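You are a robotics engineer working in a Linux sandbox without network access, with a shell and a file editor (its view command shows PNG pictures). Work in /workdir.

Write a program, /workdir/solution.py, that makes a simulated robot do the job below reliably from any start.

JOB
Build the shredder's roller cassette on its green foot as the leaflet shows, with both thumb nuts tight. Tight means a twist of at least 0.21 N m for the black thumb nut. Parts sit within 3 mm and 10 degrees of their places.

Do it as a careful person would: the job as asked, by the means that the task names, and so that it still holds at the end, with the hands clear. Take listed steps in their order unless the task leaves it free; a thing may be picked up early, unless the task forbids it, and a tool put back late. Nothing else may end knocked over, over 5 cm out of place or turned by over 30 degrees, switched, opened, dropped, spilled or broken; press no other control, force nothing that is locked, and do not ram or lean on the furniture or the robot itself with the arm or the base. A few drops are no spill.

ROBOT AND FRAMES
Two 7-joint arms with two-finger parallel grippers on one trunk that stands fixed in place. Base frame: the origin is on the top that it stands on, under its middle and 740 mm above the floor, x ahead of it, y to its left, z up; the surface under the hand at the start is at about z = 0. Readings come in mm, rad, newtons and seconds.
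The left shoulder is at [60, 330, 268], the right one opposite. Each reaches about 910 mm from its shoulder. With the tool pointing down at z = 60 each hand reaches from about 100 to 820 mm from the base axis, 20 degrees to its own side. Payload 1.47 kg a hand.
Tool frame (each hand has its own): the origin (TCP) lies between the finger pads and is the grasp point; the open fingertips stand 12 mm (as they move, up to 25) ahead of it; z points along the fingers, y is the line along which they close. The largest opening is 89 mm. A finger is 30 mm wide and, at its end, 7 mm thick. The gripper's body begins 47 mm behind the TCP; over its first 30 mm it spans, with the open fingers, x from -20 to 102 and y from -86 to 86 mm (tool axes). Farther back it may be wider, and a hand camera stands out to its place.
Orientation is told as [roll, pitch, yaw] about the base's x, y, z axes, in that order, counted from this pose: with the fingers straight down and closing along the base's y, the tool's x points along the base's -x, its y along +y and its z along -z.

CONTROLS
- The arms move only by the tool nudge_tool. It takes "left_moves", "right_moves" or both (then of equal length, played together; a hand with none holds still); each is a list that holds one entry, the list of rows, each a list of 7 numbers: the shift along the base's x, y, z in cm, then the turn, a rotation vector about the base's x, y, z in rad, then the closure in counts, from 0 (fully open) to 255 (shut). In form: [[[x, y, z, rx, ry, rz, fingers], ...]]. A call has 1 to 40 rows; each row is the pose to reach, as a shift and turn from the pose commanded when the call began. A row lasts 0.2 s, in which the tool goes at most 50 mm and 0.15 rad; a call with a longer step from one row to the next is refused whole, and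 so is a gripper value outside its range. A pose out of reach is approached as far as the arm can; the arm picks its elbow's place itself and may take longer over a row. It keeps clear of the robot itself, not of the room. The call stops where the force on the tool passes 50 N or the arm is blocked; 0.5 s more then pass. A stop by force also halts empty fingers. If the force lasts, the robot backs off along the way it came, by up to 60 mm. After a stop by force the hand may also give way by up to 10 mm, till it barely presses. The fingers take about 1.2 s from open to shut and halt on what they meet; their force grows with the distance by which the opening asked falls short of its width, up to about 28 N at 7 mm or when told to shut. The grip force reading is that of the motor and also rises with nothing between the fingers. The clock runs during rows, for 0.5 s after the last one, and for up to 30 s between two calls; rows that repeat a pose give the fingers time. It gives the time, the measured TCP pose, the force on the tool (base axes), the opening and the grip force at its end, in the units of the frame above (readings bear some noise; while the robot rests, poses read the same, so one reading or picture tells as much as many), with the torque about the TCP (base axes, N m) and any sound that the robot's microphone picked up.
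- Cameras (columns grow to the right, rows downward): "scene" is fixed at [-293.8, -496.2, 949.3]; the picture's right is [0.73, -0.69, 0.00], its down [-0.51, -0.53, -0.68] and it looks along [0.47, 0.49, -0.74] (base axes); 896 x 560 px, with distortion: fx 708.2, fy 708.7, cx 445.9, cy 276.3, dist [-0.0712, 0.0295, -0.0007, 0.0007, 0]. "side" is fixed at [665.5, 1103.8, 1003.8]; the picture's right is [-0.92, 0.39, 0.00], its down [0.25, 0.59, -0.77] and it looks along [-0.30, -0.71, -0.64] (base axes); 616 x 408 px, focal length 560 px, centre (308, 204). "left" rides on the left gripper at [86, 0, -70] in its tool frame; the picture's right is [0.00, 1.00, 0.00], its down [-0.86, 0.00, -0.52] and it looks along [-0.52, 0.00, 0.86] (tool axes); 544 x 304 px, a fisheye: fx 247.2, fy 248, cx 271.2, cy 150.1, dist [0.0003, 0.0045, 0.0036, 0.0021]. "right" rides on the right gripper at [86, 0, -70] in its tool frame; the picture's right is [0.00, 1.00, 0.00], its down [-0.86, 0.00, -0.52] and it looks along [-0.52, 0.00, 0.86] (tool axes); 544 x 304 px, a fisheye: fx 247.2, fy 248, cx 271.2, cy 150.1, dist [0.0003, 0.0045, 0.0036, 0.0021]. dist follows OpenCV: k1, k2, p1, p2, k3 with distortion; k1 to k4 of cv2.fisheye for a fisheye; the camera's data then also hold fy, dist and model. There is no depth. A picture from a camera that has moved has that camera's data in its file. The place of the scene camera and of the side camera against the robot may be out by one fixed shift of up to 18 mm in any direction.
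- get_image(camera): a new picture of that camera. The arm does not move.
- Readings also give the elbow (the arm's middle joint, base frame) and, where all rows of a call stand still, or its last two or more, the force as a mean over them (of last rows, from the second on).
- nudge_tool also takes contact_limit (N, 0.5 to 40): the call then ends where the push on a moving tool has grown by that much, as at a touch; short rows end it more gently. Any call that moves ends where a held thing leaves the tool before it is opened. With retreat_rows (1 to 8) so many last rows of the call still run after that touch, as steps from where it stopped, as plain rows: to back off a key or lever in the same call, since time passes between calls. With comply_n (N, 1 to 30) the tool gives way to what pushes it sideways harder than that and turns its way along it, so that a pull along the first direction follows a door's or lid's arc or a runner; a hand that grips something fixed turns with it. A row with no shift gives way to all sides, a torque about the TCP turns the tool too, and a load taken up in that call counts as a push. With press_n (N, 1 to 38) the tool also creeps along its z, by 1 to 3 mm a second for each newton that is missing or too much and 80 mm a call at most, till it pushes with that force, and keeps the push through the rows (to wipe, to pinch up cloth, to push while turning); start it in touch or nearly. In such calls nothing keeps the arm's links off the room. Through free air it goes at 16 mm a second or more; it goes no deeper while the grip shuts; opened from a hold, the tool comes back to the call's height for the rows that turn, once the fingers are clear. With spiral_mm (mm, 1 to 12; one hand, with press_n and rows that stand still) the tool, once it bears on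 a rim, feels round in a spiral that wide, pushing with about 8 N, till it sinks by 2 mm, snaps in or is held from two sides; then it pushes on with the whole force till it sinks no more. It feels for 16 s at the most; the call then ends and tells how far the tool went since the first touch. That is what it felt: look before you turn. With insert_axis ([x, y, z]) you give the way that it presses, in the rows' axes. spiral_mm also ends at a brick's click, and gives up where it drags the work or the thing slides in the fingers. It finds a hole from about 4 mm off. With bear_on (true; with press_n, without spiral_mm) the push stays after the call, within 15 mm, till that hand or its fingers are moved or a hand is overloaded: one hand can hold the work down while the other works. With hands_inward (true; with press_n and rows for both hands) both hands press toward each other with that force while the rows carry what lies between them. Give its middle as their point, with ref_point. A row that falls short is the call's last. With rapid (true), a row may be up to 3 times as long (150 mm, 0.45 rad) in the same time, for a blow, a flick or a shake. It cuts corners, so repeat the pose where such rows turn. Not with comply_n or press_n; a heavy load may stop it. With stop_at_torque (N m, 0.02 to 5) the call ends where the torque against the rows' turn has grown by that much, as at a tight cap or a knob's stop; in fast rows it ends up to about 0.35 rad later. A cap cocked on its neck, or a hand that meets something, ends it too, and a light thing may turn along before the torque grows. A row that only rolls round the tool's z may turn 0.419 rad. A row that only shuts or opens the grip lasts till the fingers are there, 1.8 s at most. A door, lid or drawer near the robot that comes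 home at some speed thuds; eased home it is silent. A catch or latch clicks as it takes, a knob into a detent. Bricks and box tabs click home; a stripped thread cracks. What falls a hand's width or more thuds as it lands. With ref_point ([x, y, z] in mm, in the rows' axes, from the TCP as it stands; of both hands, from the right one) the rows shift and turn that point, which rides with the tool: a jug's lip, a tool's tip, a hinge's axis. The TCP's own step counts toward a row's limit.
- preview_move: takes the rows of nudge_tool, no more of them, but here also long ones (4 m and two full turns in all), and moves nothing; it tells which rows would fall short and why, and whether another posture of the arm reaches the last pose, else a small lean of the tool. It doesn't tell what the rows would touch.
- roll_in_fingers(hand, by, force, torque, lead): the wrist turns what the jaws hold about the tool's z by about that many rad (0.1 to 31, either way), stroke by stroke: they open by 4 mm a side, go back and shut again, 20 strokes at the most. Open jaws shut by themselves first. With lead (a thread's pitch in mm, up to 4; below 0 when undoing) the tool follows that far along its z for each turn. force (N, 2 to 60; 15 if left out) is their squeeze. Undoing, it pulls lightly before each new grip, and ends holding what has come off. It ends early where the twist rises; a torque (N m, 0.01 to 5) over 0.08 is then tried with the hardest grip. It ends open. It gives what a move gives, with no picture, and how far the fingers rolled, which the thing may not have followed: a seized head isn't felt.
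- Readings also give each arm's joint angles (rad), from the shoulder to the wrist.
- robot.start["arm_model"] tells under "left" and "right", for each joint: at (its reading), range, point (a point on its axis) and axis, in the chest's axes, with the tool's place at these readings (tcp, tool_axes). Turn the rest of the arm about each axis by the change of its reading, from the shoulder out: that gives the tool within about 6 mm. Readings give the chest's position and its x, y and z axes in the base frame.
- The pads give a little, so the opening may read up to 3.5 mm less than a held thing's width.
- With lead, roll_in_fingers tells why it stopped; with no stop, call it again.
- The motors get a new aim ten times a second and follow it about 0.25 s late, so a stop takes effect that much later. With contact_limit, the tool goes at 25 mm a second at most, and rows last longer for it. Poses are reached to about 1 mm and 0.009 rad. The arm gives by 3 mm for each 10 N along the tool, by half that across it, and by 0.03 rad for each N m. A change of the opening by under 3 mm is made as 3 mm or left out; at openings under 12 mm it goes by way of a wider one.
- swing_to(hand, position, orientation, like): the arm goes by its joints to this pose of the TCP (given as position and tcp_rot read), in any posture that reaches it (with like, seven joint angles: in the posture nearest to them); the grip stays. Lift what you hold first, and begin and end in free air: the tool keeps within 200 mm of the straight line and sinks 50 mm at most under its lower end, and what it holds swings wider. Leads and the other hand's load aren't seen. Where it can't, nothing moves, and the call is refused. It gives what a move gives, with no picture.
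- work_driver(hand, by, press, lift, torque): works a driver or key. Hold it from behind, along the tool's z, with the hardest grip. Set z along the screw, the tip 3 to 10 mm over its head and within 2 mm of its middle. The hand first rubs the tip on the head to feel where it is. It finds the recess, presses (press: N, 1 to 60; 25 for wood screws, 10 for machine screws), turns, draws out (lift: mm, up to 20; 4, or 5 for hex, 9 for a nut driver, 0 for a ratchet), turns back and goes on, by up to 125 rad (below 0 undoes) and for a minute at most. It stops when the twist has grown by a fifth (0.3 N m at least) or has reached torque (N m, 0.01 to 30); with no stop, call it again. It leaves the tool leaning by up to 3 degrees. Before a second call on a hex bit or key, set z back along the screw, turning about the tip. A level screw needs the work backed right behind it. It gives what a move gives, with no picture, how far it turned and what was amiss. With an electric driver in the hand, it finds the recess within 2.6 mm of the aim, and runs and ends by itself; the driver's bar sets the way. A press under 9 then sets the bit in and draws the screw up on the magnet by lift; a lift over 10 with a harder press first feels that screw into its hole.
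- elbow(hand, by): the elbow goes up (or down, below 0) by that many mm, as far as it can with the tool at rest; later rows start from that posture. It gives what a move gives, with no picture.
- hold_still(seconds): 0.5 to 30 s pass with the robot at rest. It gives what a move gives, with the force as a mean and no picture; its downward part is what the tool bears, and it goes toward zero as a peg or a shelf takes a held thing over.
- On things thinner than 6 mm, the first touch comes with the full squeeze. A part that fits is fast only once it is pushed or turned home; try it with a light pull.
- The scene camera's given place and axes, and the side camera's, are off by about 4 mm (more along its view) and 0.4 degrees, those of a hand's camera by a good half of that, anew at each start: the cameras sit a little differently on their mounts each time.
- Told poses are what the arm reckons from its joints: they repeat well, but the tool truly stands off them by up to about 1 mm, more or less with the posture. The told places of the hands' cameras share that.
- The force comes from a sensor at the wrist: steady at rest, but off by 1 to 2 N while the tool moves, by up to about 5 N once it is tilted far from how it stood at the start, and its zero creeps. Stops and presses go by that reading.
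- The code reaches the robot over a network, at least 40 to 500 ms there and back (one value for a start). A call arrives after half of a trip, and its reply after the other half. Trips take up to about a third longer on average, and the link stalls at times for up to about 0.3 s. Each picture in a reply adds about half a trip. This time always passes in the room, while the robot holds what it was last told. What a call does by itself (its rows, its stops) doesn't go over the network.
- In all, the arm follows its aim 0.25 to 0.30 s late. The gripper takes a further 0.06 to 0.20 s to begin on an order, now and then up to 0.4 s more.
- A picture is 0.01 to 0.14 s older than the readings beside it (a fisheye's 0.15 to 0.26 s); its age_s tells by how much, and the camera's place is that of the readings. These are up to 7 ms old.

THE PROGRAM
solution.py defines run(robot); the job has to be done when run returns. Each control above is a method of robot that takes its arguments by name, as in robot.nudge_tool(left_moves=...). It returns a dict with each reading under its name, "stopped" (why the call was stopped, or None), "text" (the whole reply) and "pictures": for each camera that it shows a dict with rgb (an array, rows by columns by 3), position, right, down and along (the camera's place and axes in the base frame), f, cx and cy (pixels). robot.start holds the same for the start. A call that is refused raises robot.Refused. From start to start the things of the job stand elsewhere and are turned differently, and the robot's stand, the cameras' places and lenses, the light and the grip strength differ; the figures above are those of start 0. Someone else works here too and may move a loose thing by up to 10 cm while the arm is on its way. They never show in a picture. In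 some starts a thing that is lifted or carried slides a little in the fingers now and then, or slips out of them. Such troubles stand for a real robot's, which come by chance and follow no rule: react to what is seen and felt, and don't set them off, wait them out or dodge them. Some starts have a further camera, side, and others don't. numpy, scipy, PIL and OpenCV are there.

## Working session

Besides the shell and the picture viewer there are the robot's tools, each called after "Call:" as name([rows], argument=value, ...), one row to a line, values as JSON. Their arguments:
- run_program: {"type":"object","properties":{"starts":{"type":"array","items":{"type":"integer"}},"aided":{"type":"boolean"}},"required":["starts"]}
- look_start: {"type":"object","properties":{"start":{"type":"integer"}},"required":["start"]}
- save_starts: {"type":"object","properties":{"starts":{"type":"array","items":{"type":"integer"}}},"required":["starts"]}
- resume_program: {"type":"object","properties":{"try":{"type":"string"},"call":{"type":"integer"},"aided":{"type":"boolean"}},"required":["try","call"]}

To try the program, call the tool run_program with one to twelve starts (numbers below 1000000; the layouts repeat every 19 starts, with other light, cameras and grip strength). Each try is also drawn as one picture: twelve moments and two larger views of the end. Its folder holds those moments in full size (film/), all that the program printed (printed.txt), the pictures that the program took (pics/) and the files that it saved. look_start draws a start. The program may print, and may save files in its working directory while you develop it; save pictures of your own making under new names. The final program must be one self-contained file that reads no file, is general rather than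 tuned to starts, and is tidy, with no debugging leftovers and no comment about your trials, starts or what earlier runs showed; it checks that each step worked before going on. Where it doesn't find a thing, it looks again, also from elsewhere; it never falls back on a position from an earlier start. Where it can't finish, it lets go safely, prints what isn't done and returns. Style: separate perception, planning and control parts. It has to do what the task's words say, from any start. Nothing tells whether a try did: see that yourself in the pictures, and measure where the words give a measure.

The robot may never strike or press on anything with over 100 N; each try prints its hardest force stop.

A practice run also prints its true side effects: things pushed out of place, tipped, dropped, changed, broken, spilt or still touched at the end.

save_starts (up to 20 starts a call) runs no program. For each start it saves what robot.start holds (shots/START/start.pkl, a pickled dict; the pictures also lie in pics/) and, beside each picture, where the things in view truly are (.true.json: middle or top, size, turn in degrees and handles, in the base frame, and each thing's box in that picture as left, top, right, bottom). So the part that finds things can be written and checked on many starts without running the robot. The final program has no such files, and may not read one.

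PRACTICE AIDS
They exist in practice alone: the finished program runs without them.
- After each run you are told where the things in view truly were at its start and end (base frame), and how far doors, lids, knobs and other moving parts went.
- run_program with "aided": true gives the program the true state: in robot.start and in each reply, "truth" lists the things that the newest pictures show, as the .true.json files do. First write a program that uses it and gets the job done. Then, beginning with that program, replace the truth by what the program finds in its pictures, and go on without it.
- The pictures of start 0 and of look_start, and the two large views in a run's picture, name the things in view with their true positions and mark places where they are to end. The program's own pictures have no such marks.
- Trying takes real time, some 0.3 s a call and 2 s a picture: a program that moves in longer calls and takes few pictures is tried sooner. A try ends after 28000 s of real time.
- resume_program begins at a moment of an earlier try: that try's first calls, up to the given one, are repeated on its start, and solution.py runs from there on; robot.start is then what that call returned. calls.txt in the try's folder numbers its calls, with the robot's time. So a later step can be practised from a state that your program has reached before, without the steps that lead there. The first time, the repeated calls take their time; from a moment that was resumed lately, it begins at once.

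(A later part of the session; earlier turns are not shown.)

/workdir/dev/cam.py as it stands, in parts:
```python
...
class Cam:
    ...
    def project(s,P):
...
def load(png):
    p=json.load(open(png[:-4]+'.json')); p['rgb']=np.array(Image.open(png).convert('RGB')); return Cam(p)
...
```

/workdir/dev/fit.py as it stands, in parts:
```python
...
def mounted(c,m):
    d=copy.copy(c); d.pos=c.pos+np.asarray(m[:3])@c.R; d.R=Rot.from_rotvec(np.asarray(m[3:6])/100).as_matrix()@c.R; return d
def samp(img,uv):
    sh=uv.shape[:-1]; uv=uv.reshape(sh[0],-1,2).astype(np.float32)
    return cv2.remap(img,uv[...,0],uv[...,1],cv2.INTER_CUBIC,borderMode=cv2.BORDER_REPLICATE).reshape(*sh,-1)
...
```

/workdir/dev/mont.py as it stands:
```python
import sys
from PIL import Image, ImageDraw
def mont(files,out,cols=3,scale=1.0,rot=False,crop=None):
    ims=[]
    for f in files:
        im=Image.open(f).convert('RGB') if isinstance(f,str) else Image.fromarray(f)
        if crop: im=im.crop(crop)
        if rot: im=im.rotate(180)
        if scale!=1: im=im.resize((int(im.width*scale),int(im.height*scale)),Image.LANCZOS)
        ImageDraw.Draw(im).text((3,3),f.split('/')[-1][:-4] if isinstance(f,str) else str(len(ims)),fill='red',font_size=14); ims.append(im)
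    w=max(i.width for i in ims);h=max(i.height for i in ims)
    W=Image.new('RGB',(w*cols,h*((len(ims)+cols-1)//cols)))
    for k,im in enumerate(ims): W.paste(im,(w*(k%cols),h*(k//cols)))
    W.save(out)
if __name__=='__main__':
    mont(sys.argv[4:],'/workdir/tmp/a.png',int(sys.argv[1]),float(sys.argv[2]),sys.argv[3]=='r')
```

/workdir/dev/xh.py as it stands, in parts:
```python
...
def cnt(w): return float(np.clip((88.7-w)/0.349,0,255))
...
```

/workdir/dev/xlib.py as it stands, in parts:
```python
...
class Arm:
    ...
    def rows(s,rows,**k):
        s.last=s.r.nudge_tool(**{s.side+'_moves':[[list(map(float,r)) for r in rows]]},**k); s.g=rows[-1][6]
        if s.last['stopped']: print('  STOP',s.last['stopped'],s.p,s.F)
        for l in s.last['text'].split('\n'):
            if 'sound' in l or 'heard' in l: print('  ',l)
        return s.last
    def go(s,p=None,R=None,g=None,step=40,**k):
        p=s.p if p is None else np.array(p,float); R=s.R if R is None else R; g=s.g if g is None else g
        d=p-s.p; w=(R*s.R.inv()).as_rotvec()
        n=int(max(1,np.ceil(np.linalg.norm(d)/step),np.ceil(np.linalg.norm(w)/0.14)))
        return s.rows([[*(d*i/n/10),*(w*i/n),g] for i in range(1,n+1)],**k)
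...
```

View /workdir/runs/017_start0/film.png

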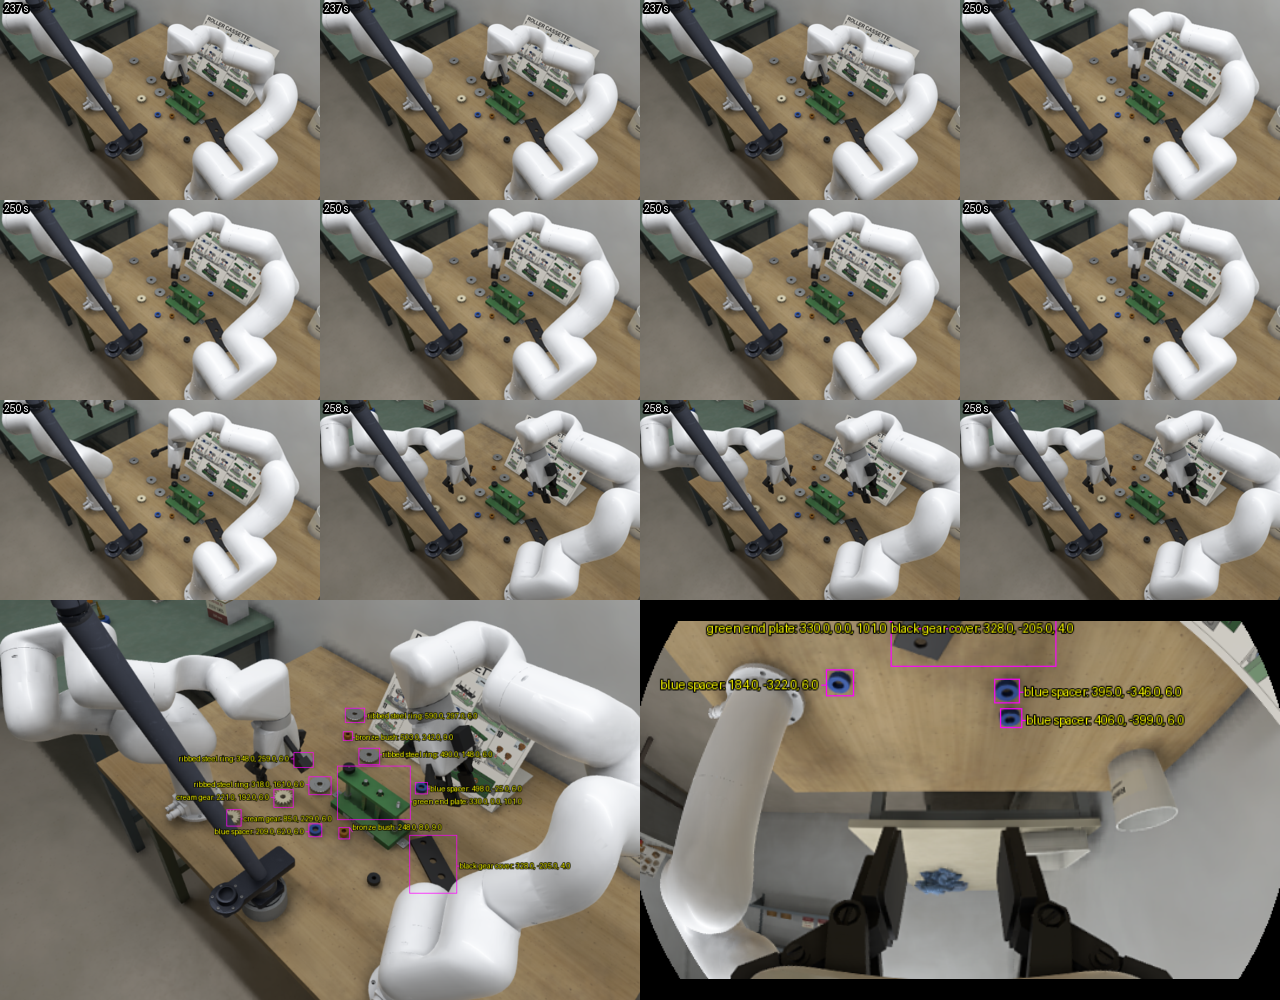

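```bash
cd /workdir; cat > dev/x9.py <<'E'
    a=Rr; a.g=255; a.rows([[0]*6+[255]])
    def raw(rows,**k): a.last=robot.nudge_tool(right_moves=[rows],**k)
    raw([[0,0,0,0,0,-0.1*i,a.g] for i in range(1,21)])
    a.rows([[0]*6+[cnt(38)]]); a.go([330.5,75.0,133.5]); a.rows([[0]*6+[255]]); raw([[0]*6+[255]]*3)
    for k in range(44):
        raw([[0,0,0,0,0,-0.025,a.g]]); robot.get_image(camera='right'); l=a.last
        print(k,*a.p,l['right_tcp_rot'][2],*a.F,l['right_torque'][2])
E
(echo "import re; NS=0"; cat dev/xlib.py dev/xh.py dev/x9.py) > solution.py
cat > tmp/k2.py <<'E'
import sys,glob; sys.path.insert(0,'dev')
from fit import *
run=sys.argv[1]; rows=[l.split() for l in open(run+'/printed.txt') if l[0].isdigit()]
f=sorted(glob.glob(run+'/pics/*_right.png'))[-len(rows):]
B=[];ph=[]
for p,r in zip(f,rows):
    c=mounted(load(p),[2.6,0,0,0,0,0]); yaw=float(r[4]); cen=np.array([float(r[1]),float(r[2])])
    a=np.radians(np.arange(-50,50,.5))+yaw+np.pi; z=np.arange(114,122,1.)
    P=np.stack(np.broadcast_arrays(330.6+14*np.cos(a)[None],75.2+14*np.sin(a)[None],z[:,None]),-1)
    b=samp(c.rgb.astype(np.float32),c.project(P)).mean((0,2)); b-=cv2.GaussianBlur(b[None],(0,0),10)[0]; B.append(b)
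B=np.array(B); a=np.radians(np.arange(-50,50,.5)); w=np.hanning(len(a))
Ns=np.arange(24,60); S=[np.abs((B*w)@np.exp(1j*n*a)).mean() for n in Ns]; N=Ns[np.argmax(S)]; print('ribs',N)
Z=(B*w)@np.exp(1j*N*a); rel=np.unwrap(np.angle(Z))/N
for r,x,z in zip(rows,rel,Z): print(r[0],'tool %.3f nut %.3f T %s Fz %s amp %.0f'%(float(r[4])-float(rows[0][4]),x-rel[0]+float(r[4])-float(rows[0][4]),r[8],r[7],abs(z)))
E
```

```text
(no output)
```

Call:
resume_program(try="runs/014_start0", call=98)

```text
start 0: the program ran to its end; ended at 302 s after 94 calls; force stops 0; side effects: hw nut is still touched; picture: runs/018_start0/film.png
truly, at the start (base frame, mm): cream gear middle [85.0, 229.0, 6.0], turned -28.0 degrees; cream gear middle [221.0, 192.0, 6.0], turned 31.0 degrees; black gear cover middle [328.0, -205.0, 4.0], turned 63.0 degrees; ribbed steel ring middle [348.0, 259.0, 6.0], turned 106.0 degrees; blue spacer middle [406.0, -399.0, 6.0], turned 70.0 degrees; ribbed steel ring middle [490.0, 148.0, 6.0], turned -27.0 degrees; blue spacer middle [209.0, 62.0, 6.0], turned 166.0 degrees; ribbed steel ring middle [386.0, 449.0, 6.0], turned 128.0 degrees; blue spacer middle [498.0, -25.0, 6.0], turned 37.0 degrees; ribbed steel ring middle [318.0, 161.0, 6.0], turned 164.0 degrees; blue spacer middle [395.0, -346.0, 6.0], turned -3.0 degrees; ribbed steel ring middle [590.0, 297.0, 6.0], turned -157.0 degrees; blue spacer middle [184.0, -322.0, 6.0], turned -58.0 degrees; green end plate middle [555.0, -322.0, 5.0], turned -67.0 degrees; bronze bush middle [248.0, 8.0, 9.0], turned 155.0 degrees; bronze bush middle [503.0, 242.0, 9.0], turned 34.0 degrees
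truly, at the end (base frame, mm): cream gear middle [85.0, 229.0, 6.0], turned -28.0 degrees; cream gear middle [221.0, 192.0, 6.0], turned 31.0 degrees; black gear cover middle [328.0, -205.0, 4.0], turned 63.0 degrees; ribbed steel ring middle [348.0, 259.0, 6.0], turned 106.0 degrees; blue spacer middle [406.0, -399.0, 6.0], turned 70.0 degrees; ribbed steel ring middle [490.0, 148.0, 6.0], turned -27.0 degrees; blue spacer middle [209.0, 62.0, 6.0], turned 166.0 degrees; ribbed steel ring middle [386.0, 449.0, 6.0], turned 128.0 degrees; blue spacer middle [498.0, -25.0, 6.0], turned 37.0 degrees; ribbed steel ring middle [318.0, 161.0, 6.0], turned 164.0 degrees; blue spacer middle [395.0, -346.0, 6.0], turned -3.0 degrees; ribbed steel ring middle [590.0, 297.0, 6.0], turned -157.0 degrees; green end plate middle [330.0, 0.0, 101.0], turned -90.0 degrees; bronze bush middle [248.0, 8.0, 9.0], turned 155.0 degrees; bronze bush middle [503.0, 242.0, 9.0], turned 34.0 degrees; black thumb nut middle [203.0, -128.0, 9.0], turned -59.0 degrees
0 329.3 75.8 133.1 -0.798 -1.7 -2.8 0.1 0.02
1 329.3 75.8 133.1 -0.817 -1.5 -2.3 0.1 0.02
2 329.3 75.9 133.1 -0.843 -1.5 -2.3 0.1 0.02
3 329.3 75.9 133.0 -0.873 -1.7 -2.2 0.1 0.03
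4 329.3 75.9 133.0 -0.893 -1.5 -2.3 0.0 0.02
5 329.3 75.9 133.1 -0.922 -1.6 -1.8 0.0 0.02
6 329.4 75.9 133.1 -0.942 -2.2 -2.1 0.0 0.04
7 329.4 76.0 133.1 -0.965 -2.3 -3.1 0.0 0.07
8 329.4 76.0 133.1 -0.991 -2.2 -2.7 0.0 0.1
9 329.5 76.1 133.1 -1.014 -2.2 -2.9 0.0 0.17
10 329.4 76.1 133.1 -1.04 -1.8 -2.4 0.2 0.21
11 329.4 76.3 133.2 -1.061 -1.8 -2.2 0.3 0.19
12 329.5 76.7 133.2 -1.089 -2.7 -0.5 -0.1 0.17
13 329.6 76.5 133.2 -1.11 -2.9 -1.7 0.0 0.18
14 329.6 76.8 133.2 -1.138 -2.2 -1.6 -0.1 0.14
15 329.7 76.6 133.2 -1.162 -3.6 -1.3 -0.1 0.14
16 329.6 76.9 133.2 -1.19 -3.5 -1.5 0.2 0.14
17 329.7 76.7 133.2 -1.218 -2.0 -2.1 -0.1 0.08
18 329.7 76.6 133.2 -1.241 -2.8 -2.3 0.2 0.11
19 329.7 76.6 133.2 -1.265 -0.6 0.1 0.2 0.08
20 329.7 76.7 133.2 -1.288 0.2 0.8 0.1 0.17
21 329.8 76.8 133.2 -1.316 0.2 0.8 -0.2 0.23
22 329.8 76.8 133.2 -1.339 0.2 0.5 0.1 0.17
23 329.9 76.6 133.2 -1.369 0.3 0.2 0.0 0.09
24 330.0 76.4 133.2 -1.393 0.5 0.7 -0.2 0.12
25 330.0 76.4 133.2 -1.416 0.2 1.1 -0.3 0.17
26 330.0 76.3 133.5 -1.44 0.0 1.0 -0.2 0.12
27 330.0 76.3 133.6 -1.466 0.3 0.6 -0.7 0.14
28 330.0 76.3 133.7 -1.49 0.3 0.9 -0.2 0.15
29 330.1 76.3 133.9 -1.513 0.4 0.8 -0.5 0.19
30 330.1 76.3 134.0 -1.537 0.5 1.3 -0.3 0.2
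31 330.4 76.1 134.3 -1.566 0.4 1.2 -0.3 0.2
32 330.4 76.1 134.4 -1.585 0.3 1.0 -0.2 0.22
33 330.4 76.2 134.4 -1.611 0.0 0.6 0.0 0.21
34 330.5 76.2 134.4 -1.635 0.7 0.2 -0.2 0.33
35 330.5 76.2 134.3 -1.658 0.6 0.6 -0.3 0.29
36 330.5 76.2 134.1 -1.691 0.6 0.8 0.1 0.26
37 330.6 76.2 134.0 -1.712 0.4 1.2 -0.1 0.24
38 330.6 76.1 134.0 -1.739 0.1 0.7 0.0 0.19
39 330.6 76.0 134.0 -1.761 0.0 0.7 0.3 0.22
40 330.6 75.9 134.0 -1.789 0.4 0.2 0.1 0.22
41 330.6 75.9 134.0 -1.81 0.3 0.0 0.0 0.18
42 330.7 76.2 134.0 -1.834 2.1 -1.2 0.1 0.22
43 330.8 76.4 134.0 -1.859 1.3 0.9 -0.1 0.22
```

```bash
cd /workdir; python3 tmp/k2.py runs/018_start0
```

```text
ribs 31
0 tool 0.000 nut 0.000 T 0.02 Fz 0.1 amp 81
1 tool -0.019 nut -0.021 T 0.02 Fz 0.1 amp 92
2 tool -0.045 nut -0.048 T 0.02 Fz 0.1 amp 80
3 tool -0.075 nut -0.093 T 0.03 Fz 0.1 amp 93
4 tool -0.095 nut -0.072 T 0.02 Fz 0.0 amp 82
5 tool -0.124 nut -0.127 T 0.02 Fz 0.0 amp 79
6 tool -0.144 nut -0.147 T 0.04 Fz 0.0 amp 74
7 tool -0.167 nut -0.191 T 0.07 Fz 0.0 amp 93
8 tool -0.193 nut -0.197 T 0.1 Fz 0.0 amp 96
9 tool -0.216 nut -0.228 T 0.17 Fz 0.0 amp 82
10 tool -0.242 nut -0.246 T 0.21 Fz 0.2 amp 90
11 tool -0.263 nut -0.260 T 0.19 Fz 0.3 amp 83
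12 tool -0.291 nut -0.240 T 0.17 Fz -0.1 amp 103
13 tool -0.312 nut -0.249 T 0.18 Fz 0.0 amp 149
14 tool -0.340 nut -0.243 T 0.14 Fz -0.1 amp 71
15 tool -0.364 nut -0.232 T 0.14 Fz -0.1 amp 130
16 tool -0.392 nut -0.237 T 0.14 Fz 0.2 amp 116
17 tool -0.420 nut -0.228 T 0.08 Fz -0.1 amp 84
18 tool -0.443 nut -0.223 T 0.11 Fz 0.2 amp 110
19 tool -0.467 nut -0.239 T 0.08 Fz 0.2 amp 104
20 tool -0.490 nut -0.237 T 0.17 Fz 0.1 amp 116
21 tool -0.518 nut -0.251 T 0.23 Fz -0.2 amp 120
22 tool -0.541 nut -0.222 T 0.17 Fz 0.1 amp 112
23 tool -0.571 nut -0.225 T 0.09 Fz 0.0 amp 135
24 tool -0.595 nut -0.224 T 0.12 Fz -0.2 amp 89
25 tool -0.618 nut -0.235 T 0.17 Fz -0.3 amp 119
26 tool -0.642 nut -0.214 T 0.12 Fz -0.2 amp 129
27 tool -0.668 nut -0.223 T 0.14 Fz -0.7 amp 116
28 tool -0.692 nut -0.219 T 0.15 Fz -0.2 amp 118
29 tool -0.715 nut -0.212 T 0.19 Fz -0.5 amp 92
30 tool -0.739 nut -0.220 T 0.2 Fz -0.3 amp 98
31 tool -0.768 nut -0.218 T 0.2 Fz -0.3 amp 104
32 tool -0.787 nut -0.191 T 0.22 Fz -0.2 amp 88
33 tool -0.813 nut -0.203 T 0.21 Fz 0.0 amp 76
34 tool -0.837 nut -0.230 T 0.33 Fz -0.2 amp 116
35 tool -0.860 nut -0.229 T 0.29 Fz -0.3 amp 124
36 tool -0.893 nut -0.227 T 0.26 Fz 0.1 amp 148
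37 tool -0.914 nut -0.220 T 0.24 Fz -0.1 amp 139
38 tool -0.941 nut -0.232 T 0.19 Fz 0.0 amp 109
39 tool -0.963 nut -0.214 T 0.22 Fz 0.3 amp 89
40 tool -0.991 nut -0.199 T 0.22 Fz 0.1 amp 107
41 tool -1.012 nut -0.231 T 0.18 Fz 0.0 amp 67
42 tool -1.036 nut -0.218 T 0.22 Fz 0.1 amp 117
43 tool -1.061 nut -0.193 T 0.22 Fz -0.1 amp 118
```

```bash
cd /workdir
python3 - <<'E'
import pickle,numpy as np
from scipy.spatial.transform import Rotation as Rot
np.set_printoptions(precision=2,suppress=True,linewidth=200)
for i in range(19):
    s=pickle.load(open(f'shots/{i}/start.pkl','rb')); o=[]
    for a in ('left','right'):
        R=Rot.from_euler('xyz',s[a+'_tcp_rot']).as_matrix()@np.diag([-1,1,-1]); p=s['pictures'][a]
        o+=[np.array(s[a+'_position']).round(),round(s[a+'_tcp_rot'][2],2),round(s[a+'_joint angles'][6],1),((np.array(p['position'])-s[a+'_position'])@R).round(),np.array(p['along'])@R,round(p['f']),p['rgb'].shape[:2]]
    print(i,*o)
print(s['arm_model']['left']); print([k for k in s if 'chest' in k], s['pictures']['left'].keys())
E
```

```text
0 [462.  -4. 325.] 0.0 -2.4 [ 86.   1. -70.] [-0.52 -0.    0.86] 247 (304, 544) [ 360. -292.  397.] 0.0 -2.4 [ 85.   1. -71.] [-0.52  0.    0.86] 247 (304, 544)
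1 [355. 164. 388.] 0.0 -2.5 [ 85.   0. -70.] [-0.52 -0.    0.86] 247 (304, 544) [ 361. -154.  349.] 0.0 -2.4 [ 85.   0. -71.] [-0.52 -0.    0.86] 247 (304, 544)
2 [374. 118. 396.] 0.0 -2.5 [ 86.   0. -70.] [-0.52  0.    0.86] 247 (304, 544) [ 415. -264.  317.] 0.0 -2.4 [ 85.   1. -71.] [-0.52  0.    0.86] 247 (304, 544)
3 [373. 118. 330.] 0.0 -2.5 [ 85.   0. -70.] [-0.52  0.    0.86] 247 (304, 544) [ 409. -216.  294.] 0.0 -2.4 [ 85.  -1. -71.] [-0.52  0.    0.86] 247 (304, 544)
4 [319.  29. 400.] 0.0 -2.3 [ 85.   0. -70.] [-0.52 -0.    0.86] 247 (304, 544) [ 387. -253.  299.] 0.0 -2.4 [ 85.   0. -71.] [-0.52 -0.    0.86] 247 (304, 544)
5 [363. 146. 313.] 0.0 -2.4 [ 86.  -0. -70.] [-0.52  0.    0.86] 247 (304, 544) [ 351. -175.  330.] -0.0 -2.4 [ 85.  -0. -71.] [-0.52  0.    0.86] 247 (304, 544)
6 [380.  98. 359.] 0.0 -2.5 [ 85.   0. -70.] [-0.52  0.    0.86] 247 (304, 544) [ 345. -185.  396.] 0.0 -2.4 [ 85.   0. -71.] [-0.52 -0.    0.86] 247 (304, 544)
7 [354. 397. 340.] 0.0 2.6 [ 86.  -0. -70.] [-0.52  0.    0.86] 247 (304, 544) [390.  34. 356.] -0.0 -2.3 [ 85.   0. -71.] [-0.52  0.    0.86] 247 (304, 544)
8 [363. 146. 346.] 0.0 -2.4 [ 85.   0. -70.] [-0.52 -0.    0.86] 247 (304, 544) [ 420. -194.  291.] 0.0 -2.4 [ 85.   0. -71.] [-0.52  0.    0.86] 247 (304, 544)
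9 [385.  72. 333.] 0.0 -2.4 [ 86.   1. -70.] [-0.52 -0.    0.86] 247 (304, 544) [ 362. -289.  394.] 0.0 -2.4 [ 85.   1. -71.] [-0.52  0.    0.86] 247 (304, 544)
10 [382.  85. 320.] 0.0 -2.5 [ 86.  -0. -70.] [-0.52  0.    0.86] 247 (304, 544) [ 398. -235.  308.] 0.0 -2.4 [ 86.  -1. -71.] [-0.52  0.    0.86] 247 (304, 544)
11 [387. -57. 305.] 0.0 -2.3 [ 85.  -1. -70.] [-0.52 -0.    0.86] 247 (304, 544) [  68. -730.  366.] 0.0 1.6 [ 86.  -1. -70.] [-0.52 -0.    0.86] 247 (304, 544)
12 [372. 123. 356.] 0.0 -2.5 [ 86.   0. -70.] [-0.52 -0.    0.86] 247 (304, 544) [ 343. -190.  372.] 0.0 -2.4 [ 86.   1. -71.] [-0.52  0.    0.86] 247 (304, 544)
13 [367. 136. 384.] 0.0 -2.4 [ 86.   0. -70.] [-0.52  0.    0.86] 247 (304, 544) [ 384. -257.  341.] 0.0 -2.4 [ 85.  -1. -71.] [-0.52 -0.    0.86] 247 (304, 544)
14 [416. 204. 322.] 0.0 -2.7 [ 86.  -0. -70.] [-0.52 -0.    0.86] 247 (304, 544) [ 357. -160.  367.] 0.0 -2.4 [ 86.  -1. -71.] [-0.52 -0.    0.86] 247 (304, 544)
15 [354. 167. 363.] 0.0 -2.5 [ 85.  -0. -70.] [-0.51  0.    0.86] 247 (304, 544) [ 367. -137.  390.] 0.0 -2.4 [ 85.  -1. -71.] [-0.52  0.    0.86] 247 (304, 544)
16 [343. 189. 395.] 0.0 -2.5 [ 85.   0. -70.] [-0.52  0.    0.86] 247 (304, 544) [ 351. -173.  372.] 0.0 -2.4 [ 85.   1. -71.] [-0.52  0.    0.86] 247 (304, 544)
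17 [365. 143. 328.] 0.0 -2.5 [ 86.  -0. -69.] [-0.52  0.    0.86] 247 (304, 544) [ 356. -165.  381.] 0.0 -2.4 [ 85.  -1. -71.] [-0.52  0.    0.86] 247 (304, 544)
18 [428. 176. 302.] 0.0 -2.7 [ 85.   0. -70.] [-0.52 -0.    0.86] 247 (304, 544) [ 345. -183.  357.] 0.0 -2.4 [ 85.  -0. -71.] [-0.52 -0.    0.86] 247 (304, 544)
{'at': [0.68749, -0.28362, -0.25499, 2.11272, -0.07418, 1.30149, -2.68065], 'range': [[-3.05433, 3.05433], [-2.02458, 2.05949], [-3.05433, 3.05433], [-0.05236, 3.15905], [-3.05433, 3.05433], [-1.65806, 3.10669], [-3.05433, 3.05433]], 'point': [[60.0, 330.0, 0.0], [60.0, 330.0, 0.0], [-3.4, 382.0, 281.3], [42.7, 361.3, 295.5], [359.3, 210.2, 280.0], [359.3, 210.2, 280.0], [427.7, 176.3, 183.2]], 'axis': [[0.0, 0.0, -1.0], [0.6346, 0.7728, 0.0], [0.2163, -0.1776, -0.9601], [0.4269, 0.9015, -0.0706], [-0.8638, 0.4296, 0.2632], [0.4456, 0.8953, 0.0009], [-0.0031, 0.0006, 1.0]], 'slides': [False, False, False, False, False, False, False], 'tcp': [428.1, 176.2, 33.4], 'tool_axes': [[-1.0, 0.0008, -0.0031], [0.0008, 1.0, -0.0006], [0.0031, -0.0006, -1.0]]}
['chest position', 'chest axes'] dict_keys(['position', 'right', 'down', 'along', 'f', 'cx', 'cy', 'fy', 'dist', 'model', 'age_s', 'rgb'])
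```

```bash
cd /workdir; mkdir -p src; cat > dev/s1.py <<'E'
import numpy as np, pickle
from collections import namedtuple
from scipy.spatial.transform import Rotation as Rot
Pose=namedtuple('Pose','x y z yaw tilt')
def wrap(a,p=2*np.pi): return (a+p/2)%p-p/2
class Arm:
    def __init__(s,link,side):
        s.link=link; s.side=side; s.sign=1 if side=='left' else -1; s.base=np.array([60,330.*s.sign]); s.counts=0
    def read(s,k): return np.array(s.link.reading[s.side+'_'+k],float)
    def polar(s,p): d=np.array(p[:2])-s.base; return np.arctan2(d[1],d[0]),np.hypot(*d)
    def pose(s):
        p=s.read('position'); _,tilt,yaw=s.read('tcp_rot'); near=s.polar(p)[0]+s.sign*(s.read('joint angles')[6]+np.pi)
        return Pose(*p,near+wrap(yaw-near),tilt)
    def at(s,psi,r,z,rel,tilt):
        a=s.sign*np.radians(psi); return Pose(*(s.base+r*np.array([np.cos(a),np.sin(a)])),z,a+s.sign*np.radians(rel),tilt)
    def go(s,goal):
        a=s.pose(); A=np.array([*s.polar(a),*a[2:]]); B=np.array([*s.polar(goal),*goal[2:]]); d=B-A
        L=np.linalg.norm([d[0]*max(A[1],B[1]),d[1],d[2]]); n=int(np.ceil(max(L/45,np.hypot(d[3],d[4])/0.14)))+2
        w=np.minimum(np.minimum(np.arange(1,n+1),np.arange(n,0,-1)),3); u=np.append(np.cumsum(w)/w.sum(),1)
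        Q=A+u[:,None]*d; P=np.c_[s.base+Q[:,1:2]*np.c_[np.cos(Q[:,0]),np.sin(Q[:,0])],Q[:,2]]; R=Rot.from_euler('yz',Q[:,[4,3]])
        p0=s.read('position'); R0=Rot.from_euler('xyz',s.read('tcp_rot'))
        for i in range(0,len(u),20):
            rows=np.c_[(P[i:i+20]-p0)/10,(R[i:i+20]*R0.inv()).as_rotvec(),np.full(len(P[i:i+20]),s.counts)]
            r=s.link.call('nudge_tool',**{s.side+'_moves':[rows.tolist()]}); p0=P[i:i+20][-1]; R0=R[min(i+19,len(u)-1)]
            if r['stopped']: print('STOP',r['stopped'])
        if np.linalg.norm(s.read('position')-goal[:3])>5: print('SHORT',s.side,np.round(goal),s.read('position'))
    def swivel(s):
        a=s.polar(s.read('position'))[0]; return float((s.read('elbow')[:2]-s.base)@[-np.sin(a),np.cos(a)])
class Link:
    def __init__(s,robot): s.robot=robot; s.reading=robot.start; s.shots=[]
    def call(s,n,**k): s.reading=getattr(s.robot,n)(**k); return s.reading
    def shot(s,a):
        r=s.robot.get_image(camera=a.side)
        s.shots.append(dict(side=a.side,pic=r['pictures'][a.side],pos=a.read('position'),rot=a.read('tcp_rot'),opening=a.read('opening'),truth=r.get('truth')))
def run(robot):
    K=Link(robot); L=Arm(K,'left'); R=Arm(K,'right')
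    R.go(R.at(55,400,340,180,0.1))
    for a in (L,R):
        s0=a.swivel(); K.call('elbow',hand=a.side,by=200); sw=[s0,a.swivel()]
        for psi,tilt in [(p,0.65) for p in (55,15,-25,-65)]+[(p,0.1) for p in (-65,-25,15,55)]:
            a.go(a.at(psi,400,340,180,tilt)); K.shot(a); sw.append(a.swivel())
        print(np.round(sw))
    K.call('nudge_tool',left_moves=[[[0]*6+[255]]],right_moves=[[[0]*6+[255]]]); K.call('hold_still',seconds=.5)
    print('grip',L.read('gripper_force'),R.read('gripper_force'),'t',K.reading['time'])
    pickle.dump(K.shots,open('shots.pkl','wb'))
E
cp dev/s1.py solution.py
```

```text
(no output)
```

Call:
run_program(starts=[7,11,15], aided=true)

```text
start 7: the program ran to its end; ended at 54 s after 39 calls; force stops 6, the hardest at 66 N; side effects: none; picture: runs/019_start7/film.png
truly, at the start (base frame, mm): cream gear middle [447.0, 406.0, 6.0], turned 132.0 degrees; cream gear middle [652.0, 267.0, 6.0], turned 133.0 degrees; black gear cover middle [11.0, 174.0, 4.0], turned 141.0 degrees; ribbed steel ring middle [488.0, 582.0, 6.0], turned 61.0 degrees; blue spacer middle [56.0, -101.0, 6.0], turned -13.0 degrees; ribbed steel ring middle [312.0, 534.0, 6.0], turned -35.0 degrees; blue spacer middle [218.0, 295.0, 6.0], turned 121.0 degrees; ribbed steel ring middle [610.0, 395.0, 6.0], turned 94.0 degrees; blue spacer middle [158.0, 166.0, 6.0], turned -92.0 degrees; ribbed steel ring middle [642.0, 553.0, 6.0], turned -98.0 degrees; blue spacer middle [200.0, 119.0, 6.0], turned -63.0 degrees; ribbed steel ring middle [283.0, 351.0, 6.0], turned 160.0 degrees; blue spacer middle [131.0, -2.0, 6.0], turned 134.0 degrees; green end plate middle [240.0, -176.0, 5.0], turned -44.0 degrees; bronze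 bush middle [559.0, 442.0, 9.0], turned 121.0 degrees; bronze bush middle [371.0, 387.0, 9.0], turned 166.0 degrees
truly, at the end (base frame, mm): cream gear middle [447.0, 406.0, 6.0], turned 132.0 degrees; cream gear middle [652.0, 267.0, 6.0], turned 133.0 degrees; black gear cover middle [11.0, 174.0, 4.0], turned 141.0 degrees; ribbed steel ring middle [488.0, 582.0, 6.0], turned 61.0 degrees; blue spacer middle [56.0, -101.0, 6.0], turned -13.0 degrees; ribbed steel ring middle [312.0, 534.0, 6.0], turned -35.0 degrees; blue spacer middle [218.0, 295.0, 6.0], turned 121.0 degrees; ribbed steel ring middle [610.0, 395.0, 6.0], turned 94.0 degrees; blue spacer middle [158.0, 166.0, 6.0], turned -92.0 degrees; ribbed steel ring middle [642.0, 553.0, 6.0], turned -98.0 degrees; blue spacer middle [200.0, 119.0, 6.0], turned -63.0 degrees; ribbed steel ring middle [283.0, 351.0, 6.0], turned 160.0 degrees; blue spacer middle [131.0, -2.0, 6.0], turned 134.0 degrees; green end plate middle [240.0, -176.0, 5.0], turned -44.0 degrees; bronze bush middle [559.0, 442.0, 9.0], turned 121.0 degrees; bronze bush middle [371.0, 387.0, 9.0], turned 166.0 degrees
STOP stopped in row 14 (right hand): the force on the tool passed its limit at 58 N (the readings are from after the stop); the commanded pose is now the measured one
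STOP stopped in row 5 (right hand): the force on the tool passed its limit at 55 N (the readings are from after the stop); the commanded pose is now the measured one
SHORT right [ 289. -658.  340.   -4.    0.] [ 460.8 -233.9  347.6]
[-100.  -80.  106.   64.   26.   -9.   -5.   31.   72.  120.]
STOP stopped in row 4 (right hand): the force on the tool passed its limit at 59 N (the readings are from after the stop); the commanded pose is now the measured one
SHORT right [ 289. -658.  340.   -4.    1.] [ 451.8 -235.9  348.7]
STOP stopped in row 5 (right hand): the force on the tool passed its limit at 63 N (the readings are from after the stop); the commanded pose is now the measured one
SHORT right [ 446. -434.  340.   -3.    1.] [ 450.6 -229.   350.1]
STOP stopped in row 6 (right hand): the force on the tool passed its limit at 66 N (the readings are from after the stop); the commanded pose is now the measured one
SHORT right [ 446. -434.  340.   -3.    0.] [ 448.5 -235.5  344.5]
STOP stopped in row 4 (right hand): the force on the tool passed its limit at 56 N (the readings are from after the stop); the commanded pose is now the measured one
SHORT right [ 289. -658.  340.   -4.    0.] [ 448.7 -236.1  345.5]
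[-9. -9. -8. -7. 40. 79. 53. 14.  8.  9.]
grip 21.0 20.4 t 53.5

start 11: the program ran to its end; ended at 62 s after 38 calls; force stops 0; side effects: none; picture: runs/019_start11/film.png
truly, at the start (base frame, mm): cream gear middle [271.0, -39.0, 6.0], turned 114.0 degrees; cream gear middle [135.0, -163.0, 6.0], turned 34.0 degrees; black gear cover middle [175.0, -514.0, 4.0], turned 28.0 degrees; ribbed steel ring middle [139.0, -5.0, 6.0], turned 100.0 degrees; blue spacer middle [487.0, -200.0, 6.0], turned -95.0 degrees; ribbed steel ring middle [456.0, -347.0, 6.0], turned -172.0 degrees; blue spacer middle [179.0, -267.0, 6.0], turned 87.0 degrees; ribbed steel ring middle [235.0, 66.0, 6.0], turned 78.0 degrees; blue spacer middle [336.0, -616.0, 6.0], turned -77.0 degrees; ribbed steel ring middle [367.0, 69.0, 6.0], turned -13.0 degrees; blue spacer middle [280.0, -678.0, 6.0], turned 103.0 degrees; ribbed steel ring middle [612.0, 40.0, 6.0], turned -172.0 degrees; blue spacer middle [167.0, -347.0, 6.0], turned 34.0 degrees; green end plate middle [459.0, -592.0, 5.0], turned -108.0 degrees; bronze bush middle [334.0, -505.0, 9.0], turned -150.0 degrees; bronze bush middle [442.0, -38.0, 9.0], turned 74.0 degrees
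truly, at the end (base frame, mm): cream gear middle [271.0, -39.0, 6.0], turned 114.0 degrees; cream gear middle [135.0, -163.0, 6.0], turned 34.0 degrees; black gear cover middle [175.0, -514.0, 4.0], turned 28.0 degrees; ribbed steel ring middle [139.0, -5.0, 6.0], turned 100.0 degrees; blue spacer middle [487.0, -200.0, 6.0], turned -95.0 degrees; ribbed steel ring middle [456.0, -347.0, 6.0], turned -172.0 degrees; blue spacer middle [179.0, -267.0, 6.0], turned 87.0 degrees; ribbed steel ring middle [235.0, 66.0, 6.0], turned 78.0 degrees; blue spacer middle [336.0, -616.0, 6.0], turned -77.0 degrees; ribbed steel ring middle [367.0, 69.0, 6.0], turned -13.0 degrees; blue spacer middle [280.0, -678.0, 6.0], turned 103.0 degrees; ribbed steel ring middle [612.0, 40.0, 6.0], turned -172.0 degrees; blue spacer middle [167.0, -347.0, 6.0], turned 34.0 degrees; green end plate middle [459.0, -592.0, 5.0], turned -108.0 degrees; bronze bush middle [334.0, -505.0, 9.0], turned -150.0 degrees; bronze bush middle [442.0, -38.0, 9.0], turned 74.0 degrees
[  5.   5.  19. -16. -51. -92. -60. -21.  13.  53.]
[  5.   5.   7.  44.  87. 131.  89.  47.   7. -26.]
grip 19.9 17.2 t 61.5

start 15: the program ran to its end; ended at 74 s after 39 calls; force stops 0; side effects: none; picture: runs/019_start15/film.png
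truly, at the start (base frame, mm): cream gear middle [278.0, -32.0, 6.0], turned 127.0 degrees; cream gear middle [222.0, 248.0, 6.0], turned 2.0 degrees; black gear cover middle [280.0, -162.0, 4.0], turned 13.0 degrees; ribbed steel ring middle [335.0, 538.0, 6.0], turned -18.0 degrees; blue spacer middle [492.0, -250.0, 6.0], turned -61.0 degrees; ribbed steel ring middle [197.0, 401.0, 6.0], turned 41.0 degrees; blue spacer middle [484.0, 70.0, 6.0], turned -6.0 degrees; ribbed steel ring middle [353.0, 395.0, 6.0], turned 113.0 degrees; blue spacer middle [216.0, 158.0, 6.0], turned -75.0 degrees; ribbed steel ring middle [471.0, 607.0, 6.0], turned -28.0 degrees; blue spacer middle [435.0, -71.0, 6.0], turned 84.0 degrees; ribbed steel ring middle [483.0, 413.0, 6.0], turned -108.0 degrees; blue spacer middle [496.0, -144.0, 6.0], turned -73.0 degrees; green end plate middle [400.0, 57.0, 5.0], turned 89.0 degrees; bronze bush middle [407.0, 304.0, 9.0], turned 96.0 degrees; bronze bush middle [417.0, 222.0, 9.0], turned 139.0 degrees
truly, at the end (base frame, mm): cream gear middle [278.0, -32.0, 6.0], turned 127.0 degrees; cream gear middle [222.0, 248.0, 6.0], turned 2.0 degrees; black gear cover middle [280.0, -162.0, 4.0], turned 13.0 degrees; ribbed steel ring middle [335.0, 538.0, 6.0], turned -18.0 degrees; blue spacer middle [492.0, -250.0, 6.0], turned -61.0 degrees; ribbed steel ring middle [197.0, 401.0, 6.0], turned 41.0 degrees; blue spacer middle [484.0, 70.0, 6.0], turned -6.0 degrees; ribbed steel ring middle [353.0, 395.0, 6.0], turned 113.0 degrees; blue spacer middle [216.0, 158.0, 6.0], turned -75.0 degrees; ribbed steel ring middle [471.0, 607.0, 6.0], turned -28.0 degrees; blue spacer middle [435.0, -71.0, 6.0], turned 84.0 degrees; ribbed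 steel ring middle [483.0, 413.0, 6.0], turned -108.0 degrees; blue spacer middle [496.0, -144.0, 6.0], turned -73.0 degrees; green end plate middle [400.0, 57.0, 5.0], turned 89.0 degrees; bronze bush middle [407.0, 304.0, 9.0], turned 96.0 degrees; bronze bush middle [417.0, 222.0, 9.0], turned 139.0 degrees
[ 54.  54.  42.   3. -29. -70. -46.  -9.  26.  68.]
[ -90.  -66.  -98.  -52.  -18.   21.   15.  -22.  -62. -109.]
grip 22.5 21.8 t 74.1
```

```bash
cd /workdir; ls runs | tail -3; python3 dev/mont.py 4 0.72 r $(ls runs/*_start7/pics/*_left.png | tail -8) $(ls runs/*_start7/pics/*_right.png | tail -8)
```

```text
019_start11
019_start15
019_start7
```

View /workdir/tmp/a.png

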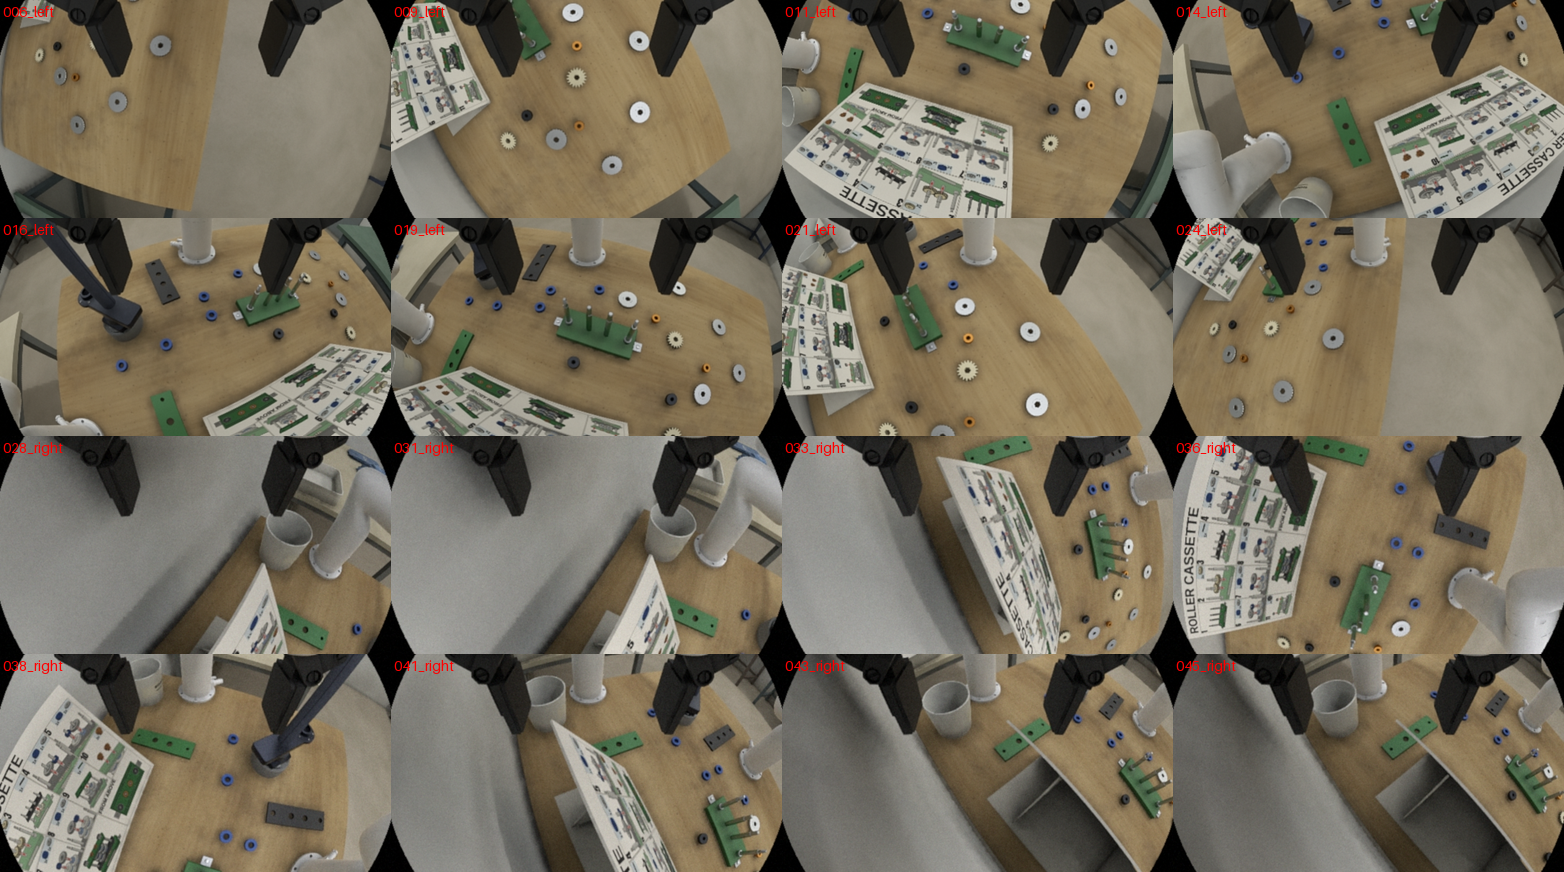

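```bash
cd /workdir
cat > tmp/w.py <<'E'
import sys; sys.path.insert(0,'dev')
from cam import *
from mont import mont
import glob
def feat(rgb):
    l=np.log(cv2.GaussianBlur(rgb.astype(np.float32),(0,0),0.8)+4); return np.stack([l[...,0]-l[...,1],l[...,2]-l[...,1],l[...,1]],-1)
ims=[]
for i in range(19):
    s=pickle.load(open(f'shots/{i}/start.pkl','rb')); acc=np.zeros((226,176,3),np.uint8); o=[]
    X,Y=np.meshgrid(np.arange(1100,-301,-8.),np.arange(900,-901,-8.),indexing='ij'); G=np.stack([X,Y,0*X],-1); acc=np.zeros(X.shape+(3,),np.uint8)
    for n,ch in (('scene',0),('left',1),('right',2)):
        c=Cam(s['pictures'][n]); f=feat(c.rgb); uv=c.project(G).astype(np.float32)
        F=cv2.remap(f,uv[...,0],uv[...,1],cv2.INTER_LINEAR,borderValue=(9,9,9)); front=((G-c.pos)@c.R[2])/np.linalg.norm(G-c.pos,axis=-1)>(0.7 if n=='scene' else 0.2)
        m=front&(F[...,0]<5)&(abs(X-350)<250)&(abs(Y)<400)&(F[...,1]<-0.12)&(F[...,0]>0)&(F[...,2]>4); w=np.median(F[m],0)
        wood=front&(abs(F[...,0]-w[0])<0.06)&(abs(F[...,1]-w[1])<0.09); acc[...,ch]=wood*255; o.append(w.round(2))
    print(i,*o)
    for p in ((60,330),(60,-330),(0,0)): cv2.circle(acc,(int((900-p[1])/8),int((1100-p[0])/8)),4,(255,128,0),-1)
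    ims.append(acc)
mont(ims,'tmp/a.png',5,1.35)
E
python3 tmp/w.py; python3 - <<'E'
import pickle,numpy as np,cv2
for r in ('runs/019_start15',):
  for s in pickle.load(open(r+'/shots.pkl','rb')):
    l=np.log(s['pic']['rgb'].astype(np.float32)+4); f=np.stack([l[...,0]-l[...,1],l[...,2]-l[...,1],l[...,1]],-1); m=(f[...,1]<-.2)&(f[...,0]>0.03)&(f[...,2]>4); print(s['side'][0],np.median(f[m],0).round(2),end=' ')
E
```

```text
0 [ 0.14 -0.3   4.83] [ 0.16 -0.33  4.88] [ 0.13 -0.3   4.8 ]
1 [ 0.18 -0.35  4.94] [ 0.17 -0.35  4.99] [ 0.18 -0.36  4.84]
2 [ 0.1  -0.24  4.72] [ 0.06 -0.2   5.  ] [ 0.07 -0.21  4.96]
3 [ 0.13 -0.28  4.66] [ 0.19 -0.3   4.96] [ 0.13 -0.3   4.95]
4 [ 0.09 -0.26  4.88] [ 0.1  -0.26  4.91] [ 0.1  -0.24  5.05]
5 [ 0.15 -0.34  4.77] [ 0.16 -0.33  4.73] [ 0.14 -0.33  4.75]
6 [ 0.16 -0.35  4.93] [ 0.1  -0.33  4.97] [ 0.19 -0.38  4.8 ]
7 [ 0.17 -0.33  4.75] [ 0.16 -0.33  4.65] [ 0.16 -0.31  4.7 ]
8 [ 0.17 -0.33  4.68] [ 0.18 -0.35  4.83] [ 0.18 -0.33  4.87]
9 [ 0.14 -0.26  4.81] [ 0.16 -0.29  4.89] [ 0.14 -0.28  4.83]
10 [ 0.1  -0.27  4.75] [ 0.11 -0.29  4.8 ] [ 0.08 -0.28  4.89]
11 [ 0.12 -0.27  5.08] [ 0.11 -0.27  4.88] [ 0.11 -0.25  4.8 ]
12 [ 0.09 -0.24  5.12] [ 0.09 -0.25  5.  ] [ 0.11 -0.24  5.  ]
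13 [ 0.09 -0.28  4.94] [ 0.07 -0.27  5.04] [ 0.11 -0.3   4.93]
14 [ 0.1  -0.27  4.87] [ 0.15 -0.3   4.78] [ 0.09 -0.27  4.78]
15 [ 0.15 -0.31  4.75] [ 0.18 -0.31  4.68] [ 0.15 -0.28  4.73]
16 [ 0.13 -0.23  4.75] [ 0.07 -0.21  4.78] [ 0.13 -0.24  4.62]
17 [ 0.14 -0.22  4.73] [ 0.13 -0.17  4.68] [ 0.09 -0.2   4.79]
18 [ 0.14 -0.29  4.75] [ 0.1  -0.29  4.79] [ 0.14 -0.27  4.85]
l [ 0.18 -0.31  4.69] l [ 0.18 -0.3   4.72] l [ 0.18 -0.3   4.74] l [ 0.18 -0.3   4.75] l [ 0.18 -0.3   4.71] l [ 0.18 -0.3   4.75] l [ 0.18 -0.3   4.8 ] l [ 0.18 -0.3   4.78] r [ 0.15 -0.29  4.85] r [ 0.15 -0.28  4.8 ] r [ 0.15 -0.28  4.81] r [ 0.15 -0.28  4.75] r [ 0.15 -0.28  4.8 ] r [ 0.15 -0.28  4.89] r [ 0.15 -0.28  4.92] r [ 0.15 -0.28  4.87] 
```

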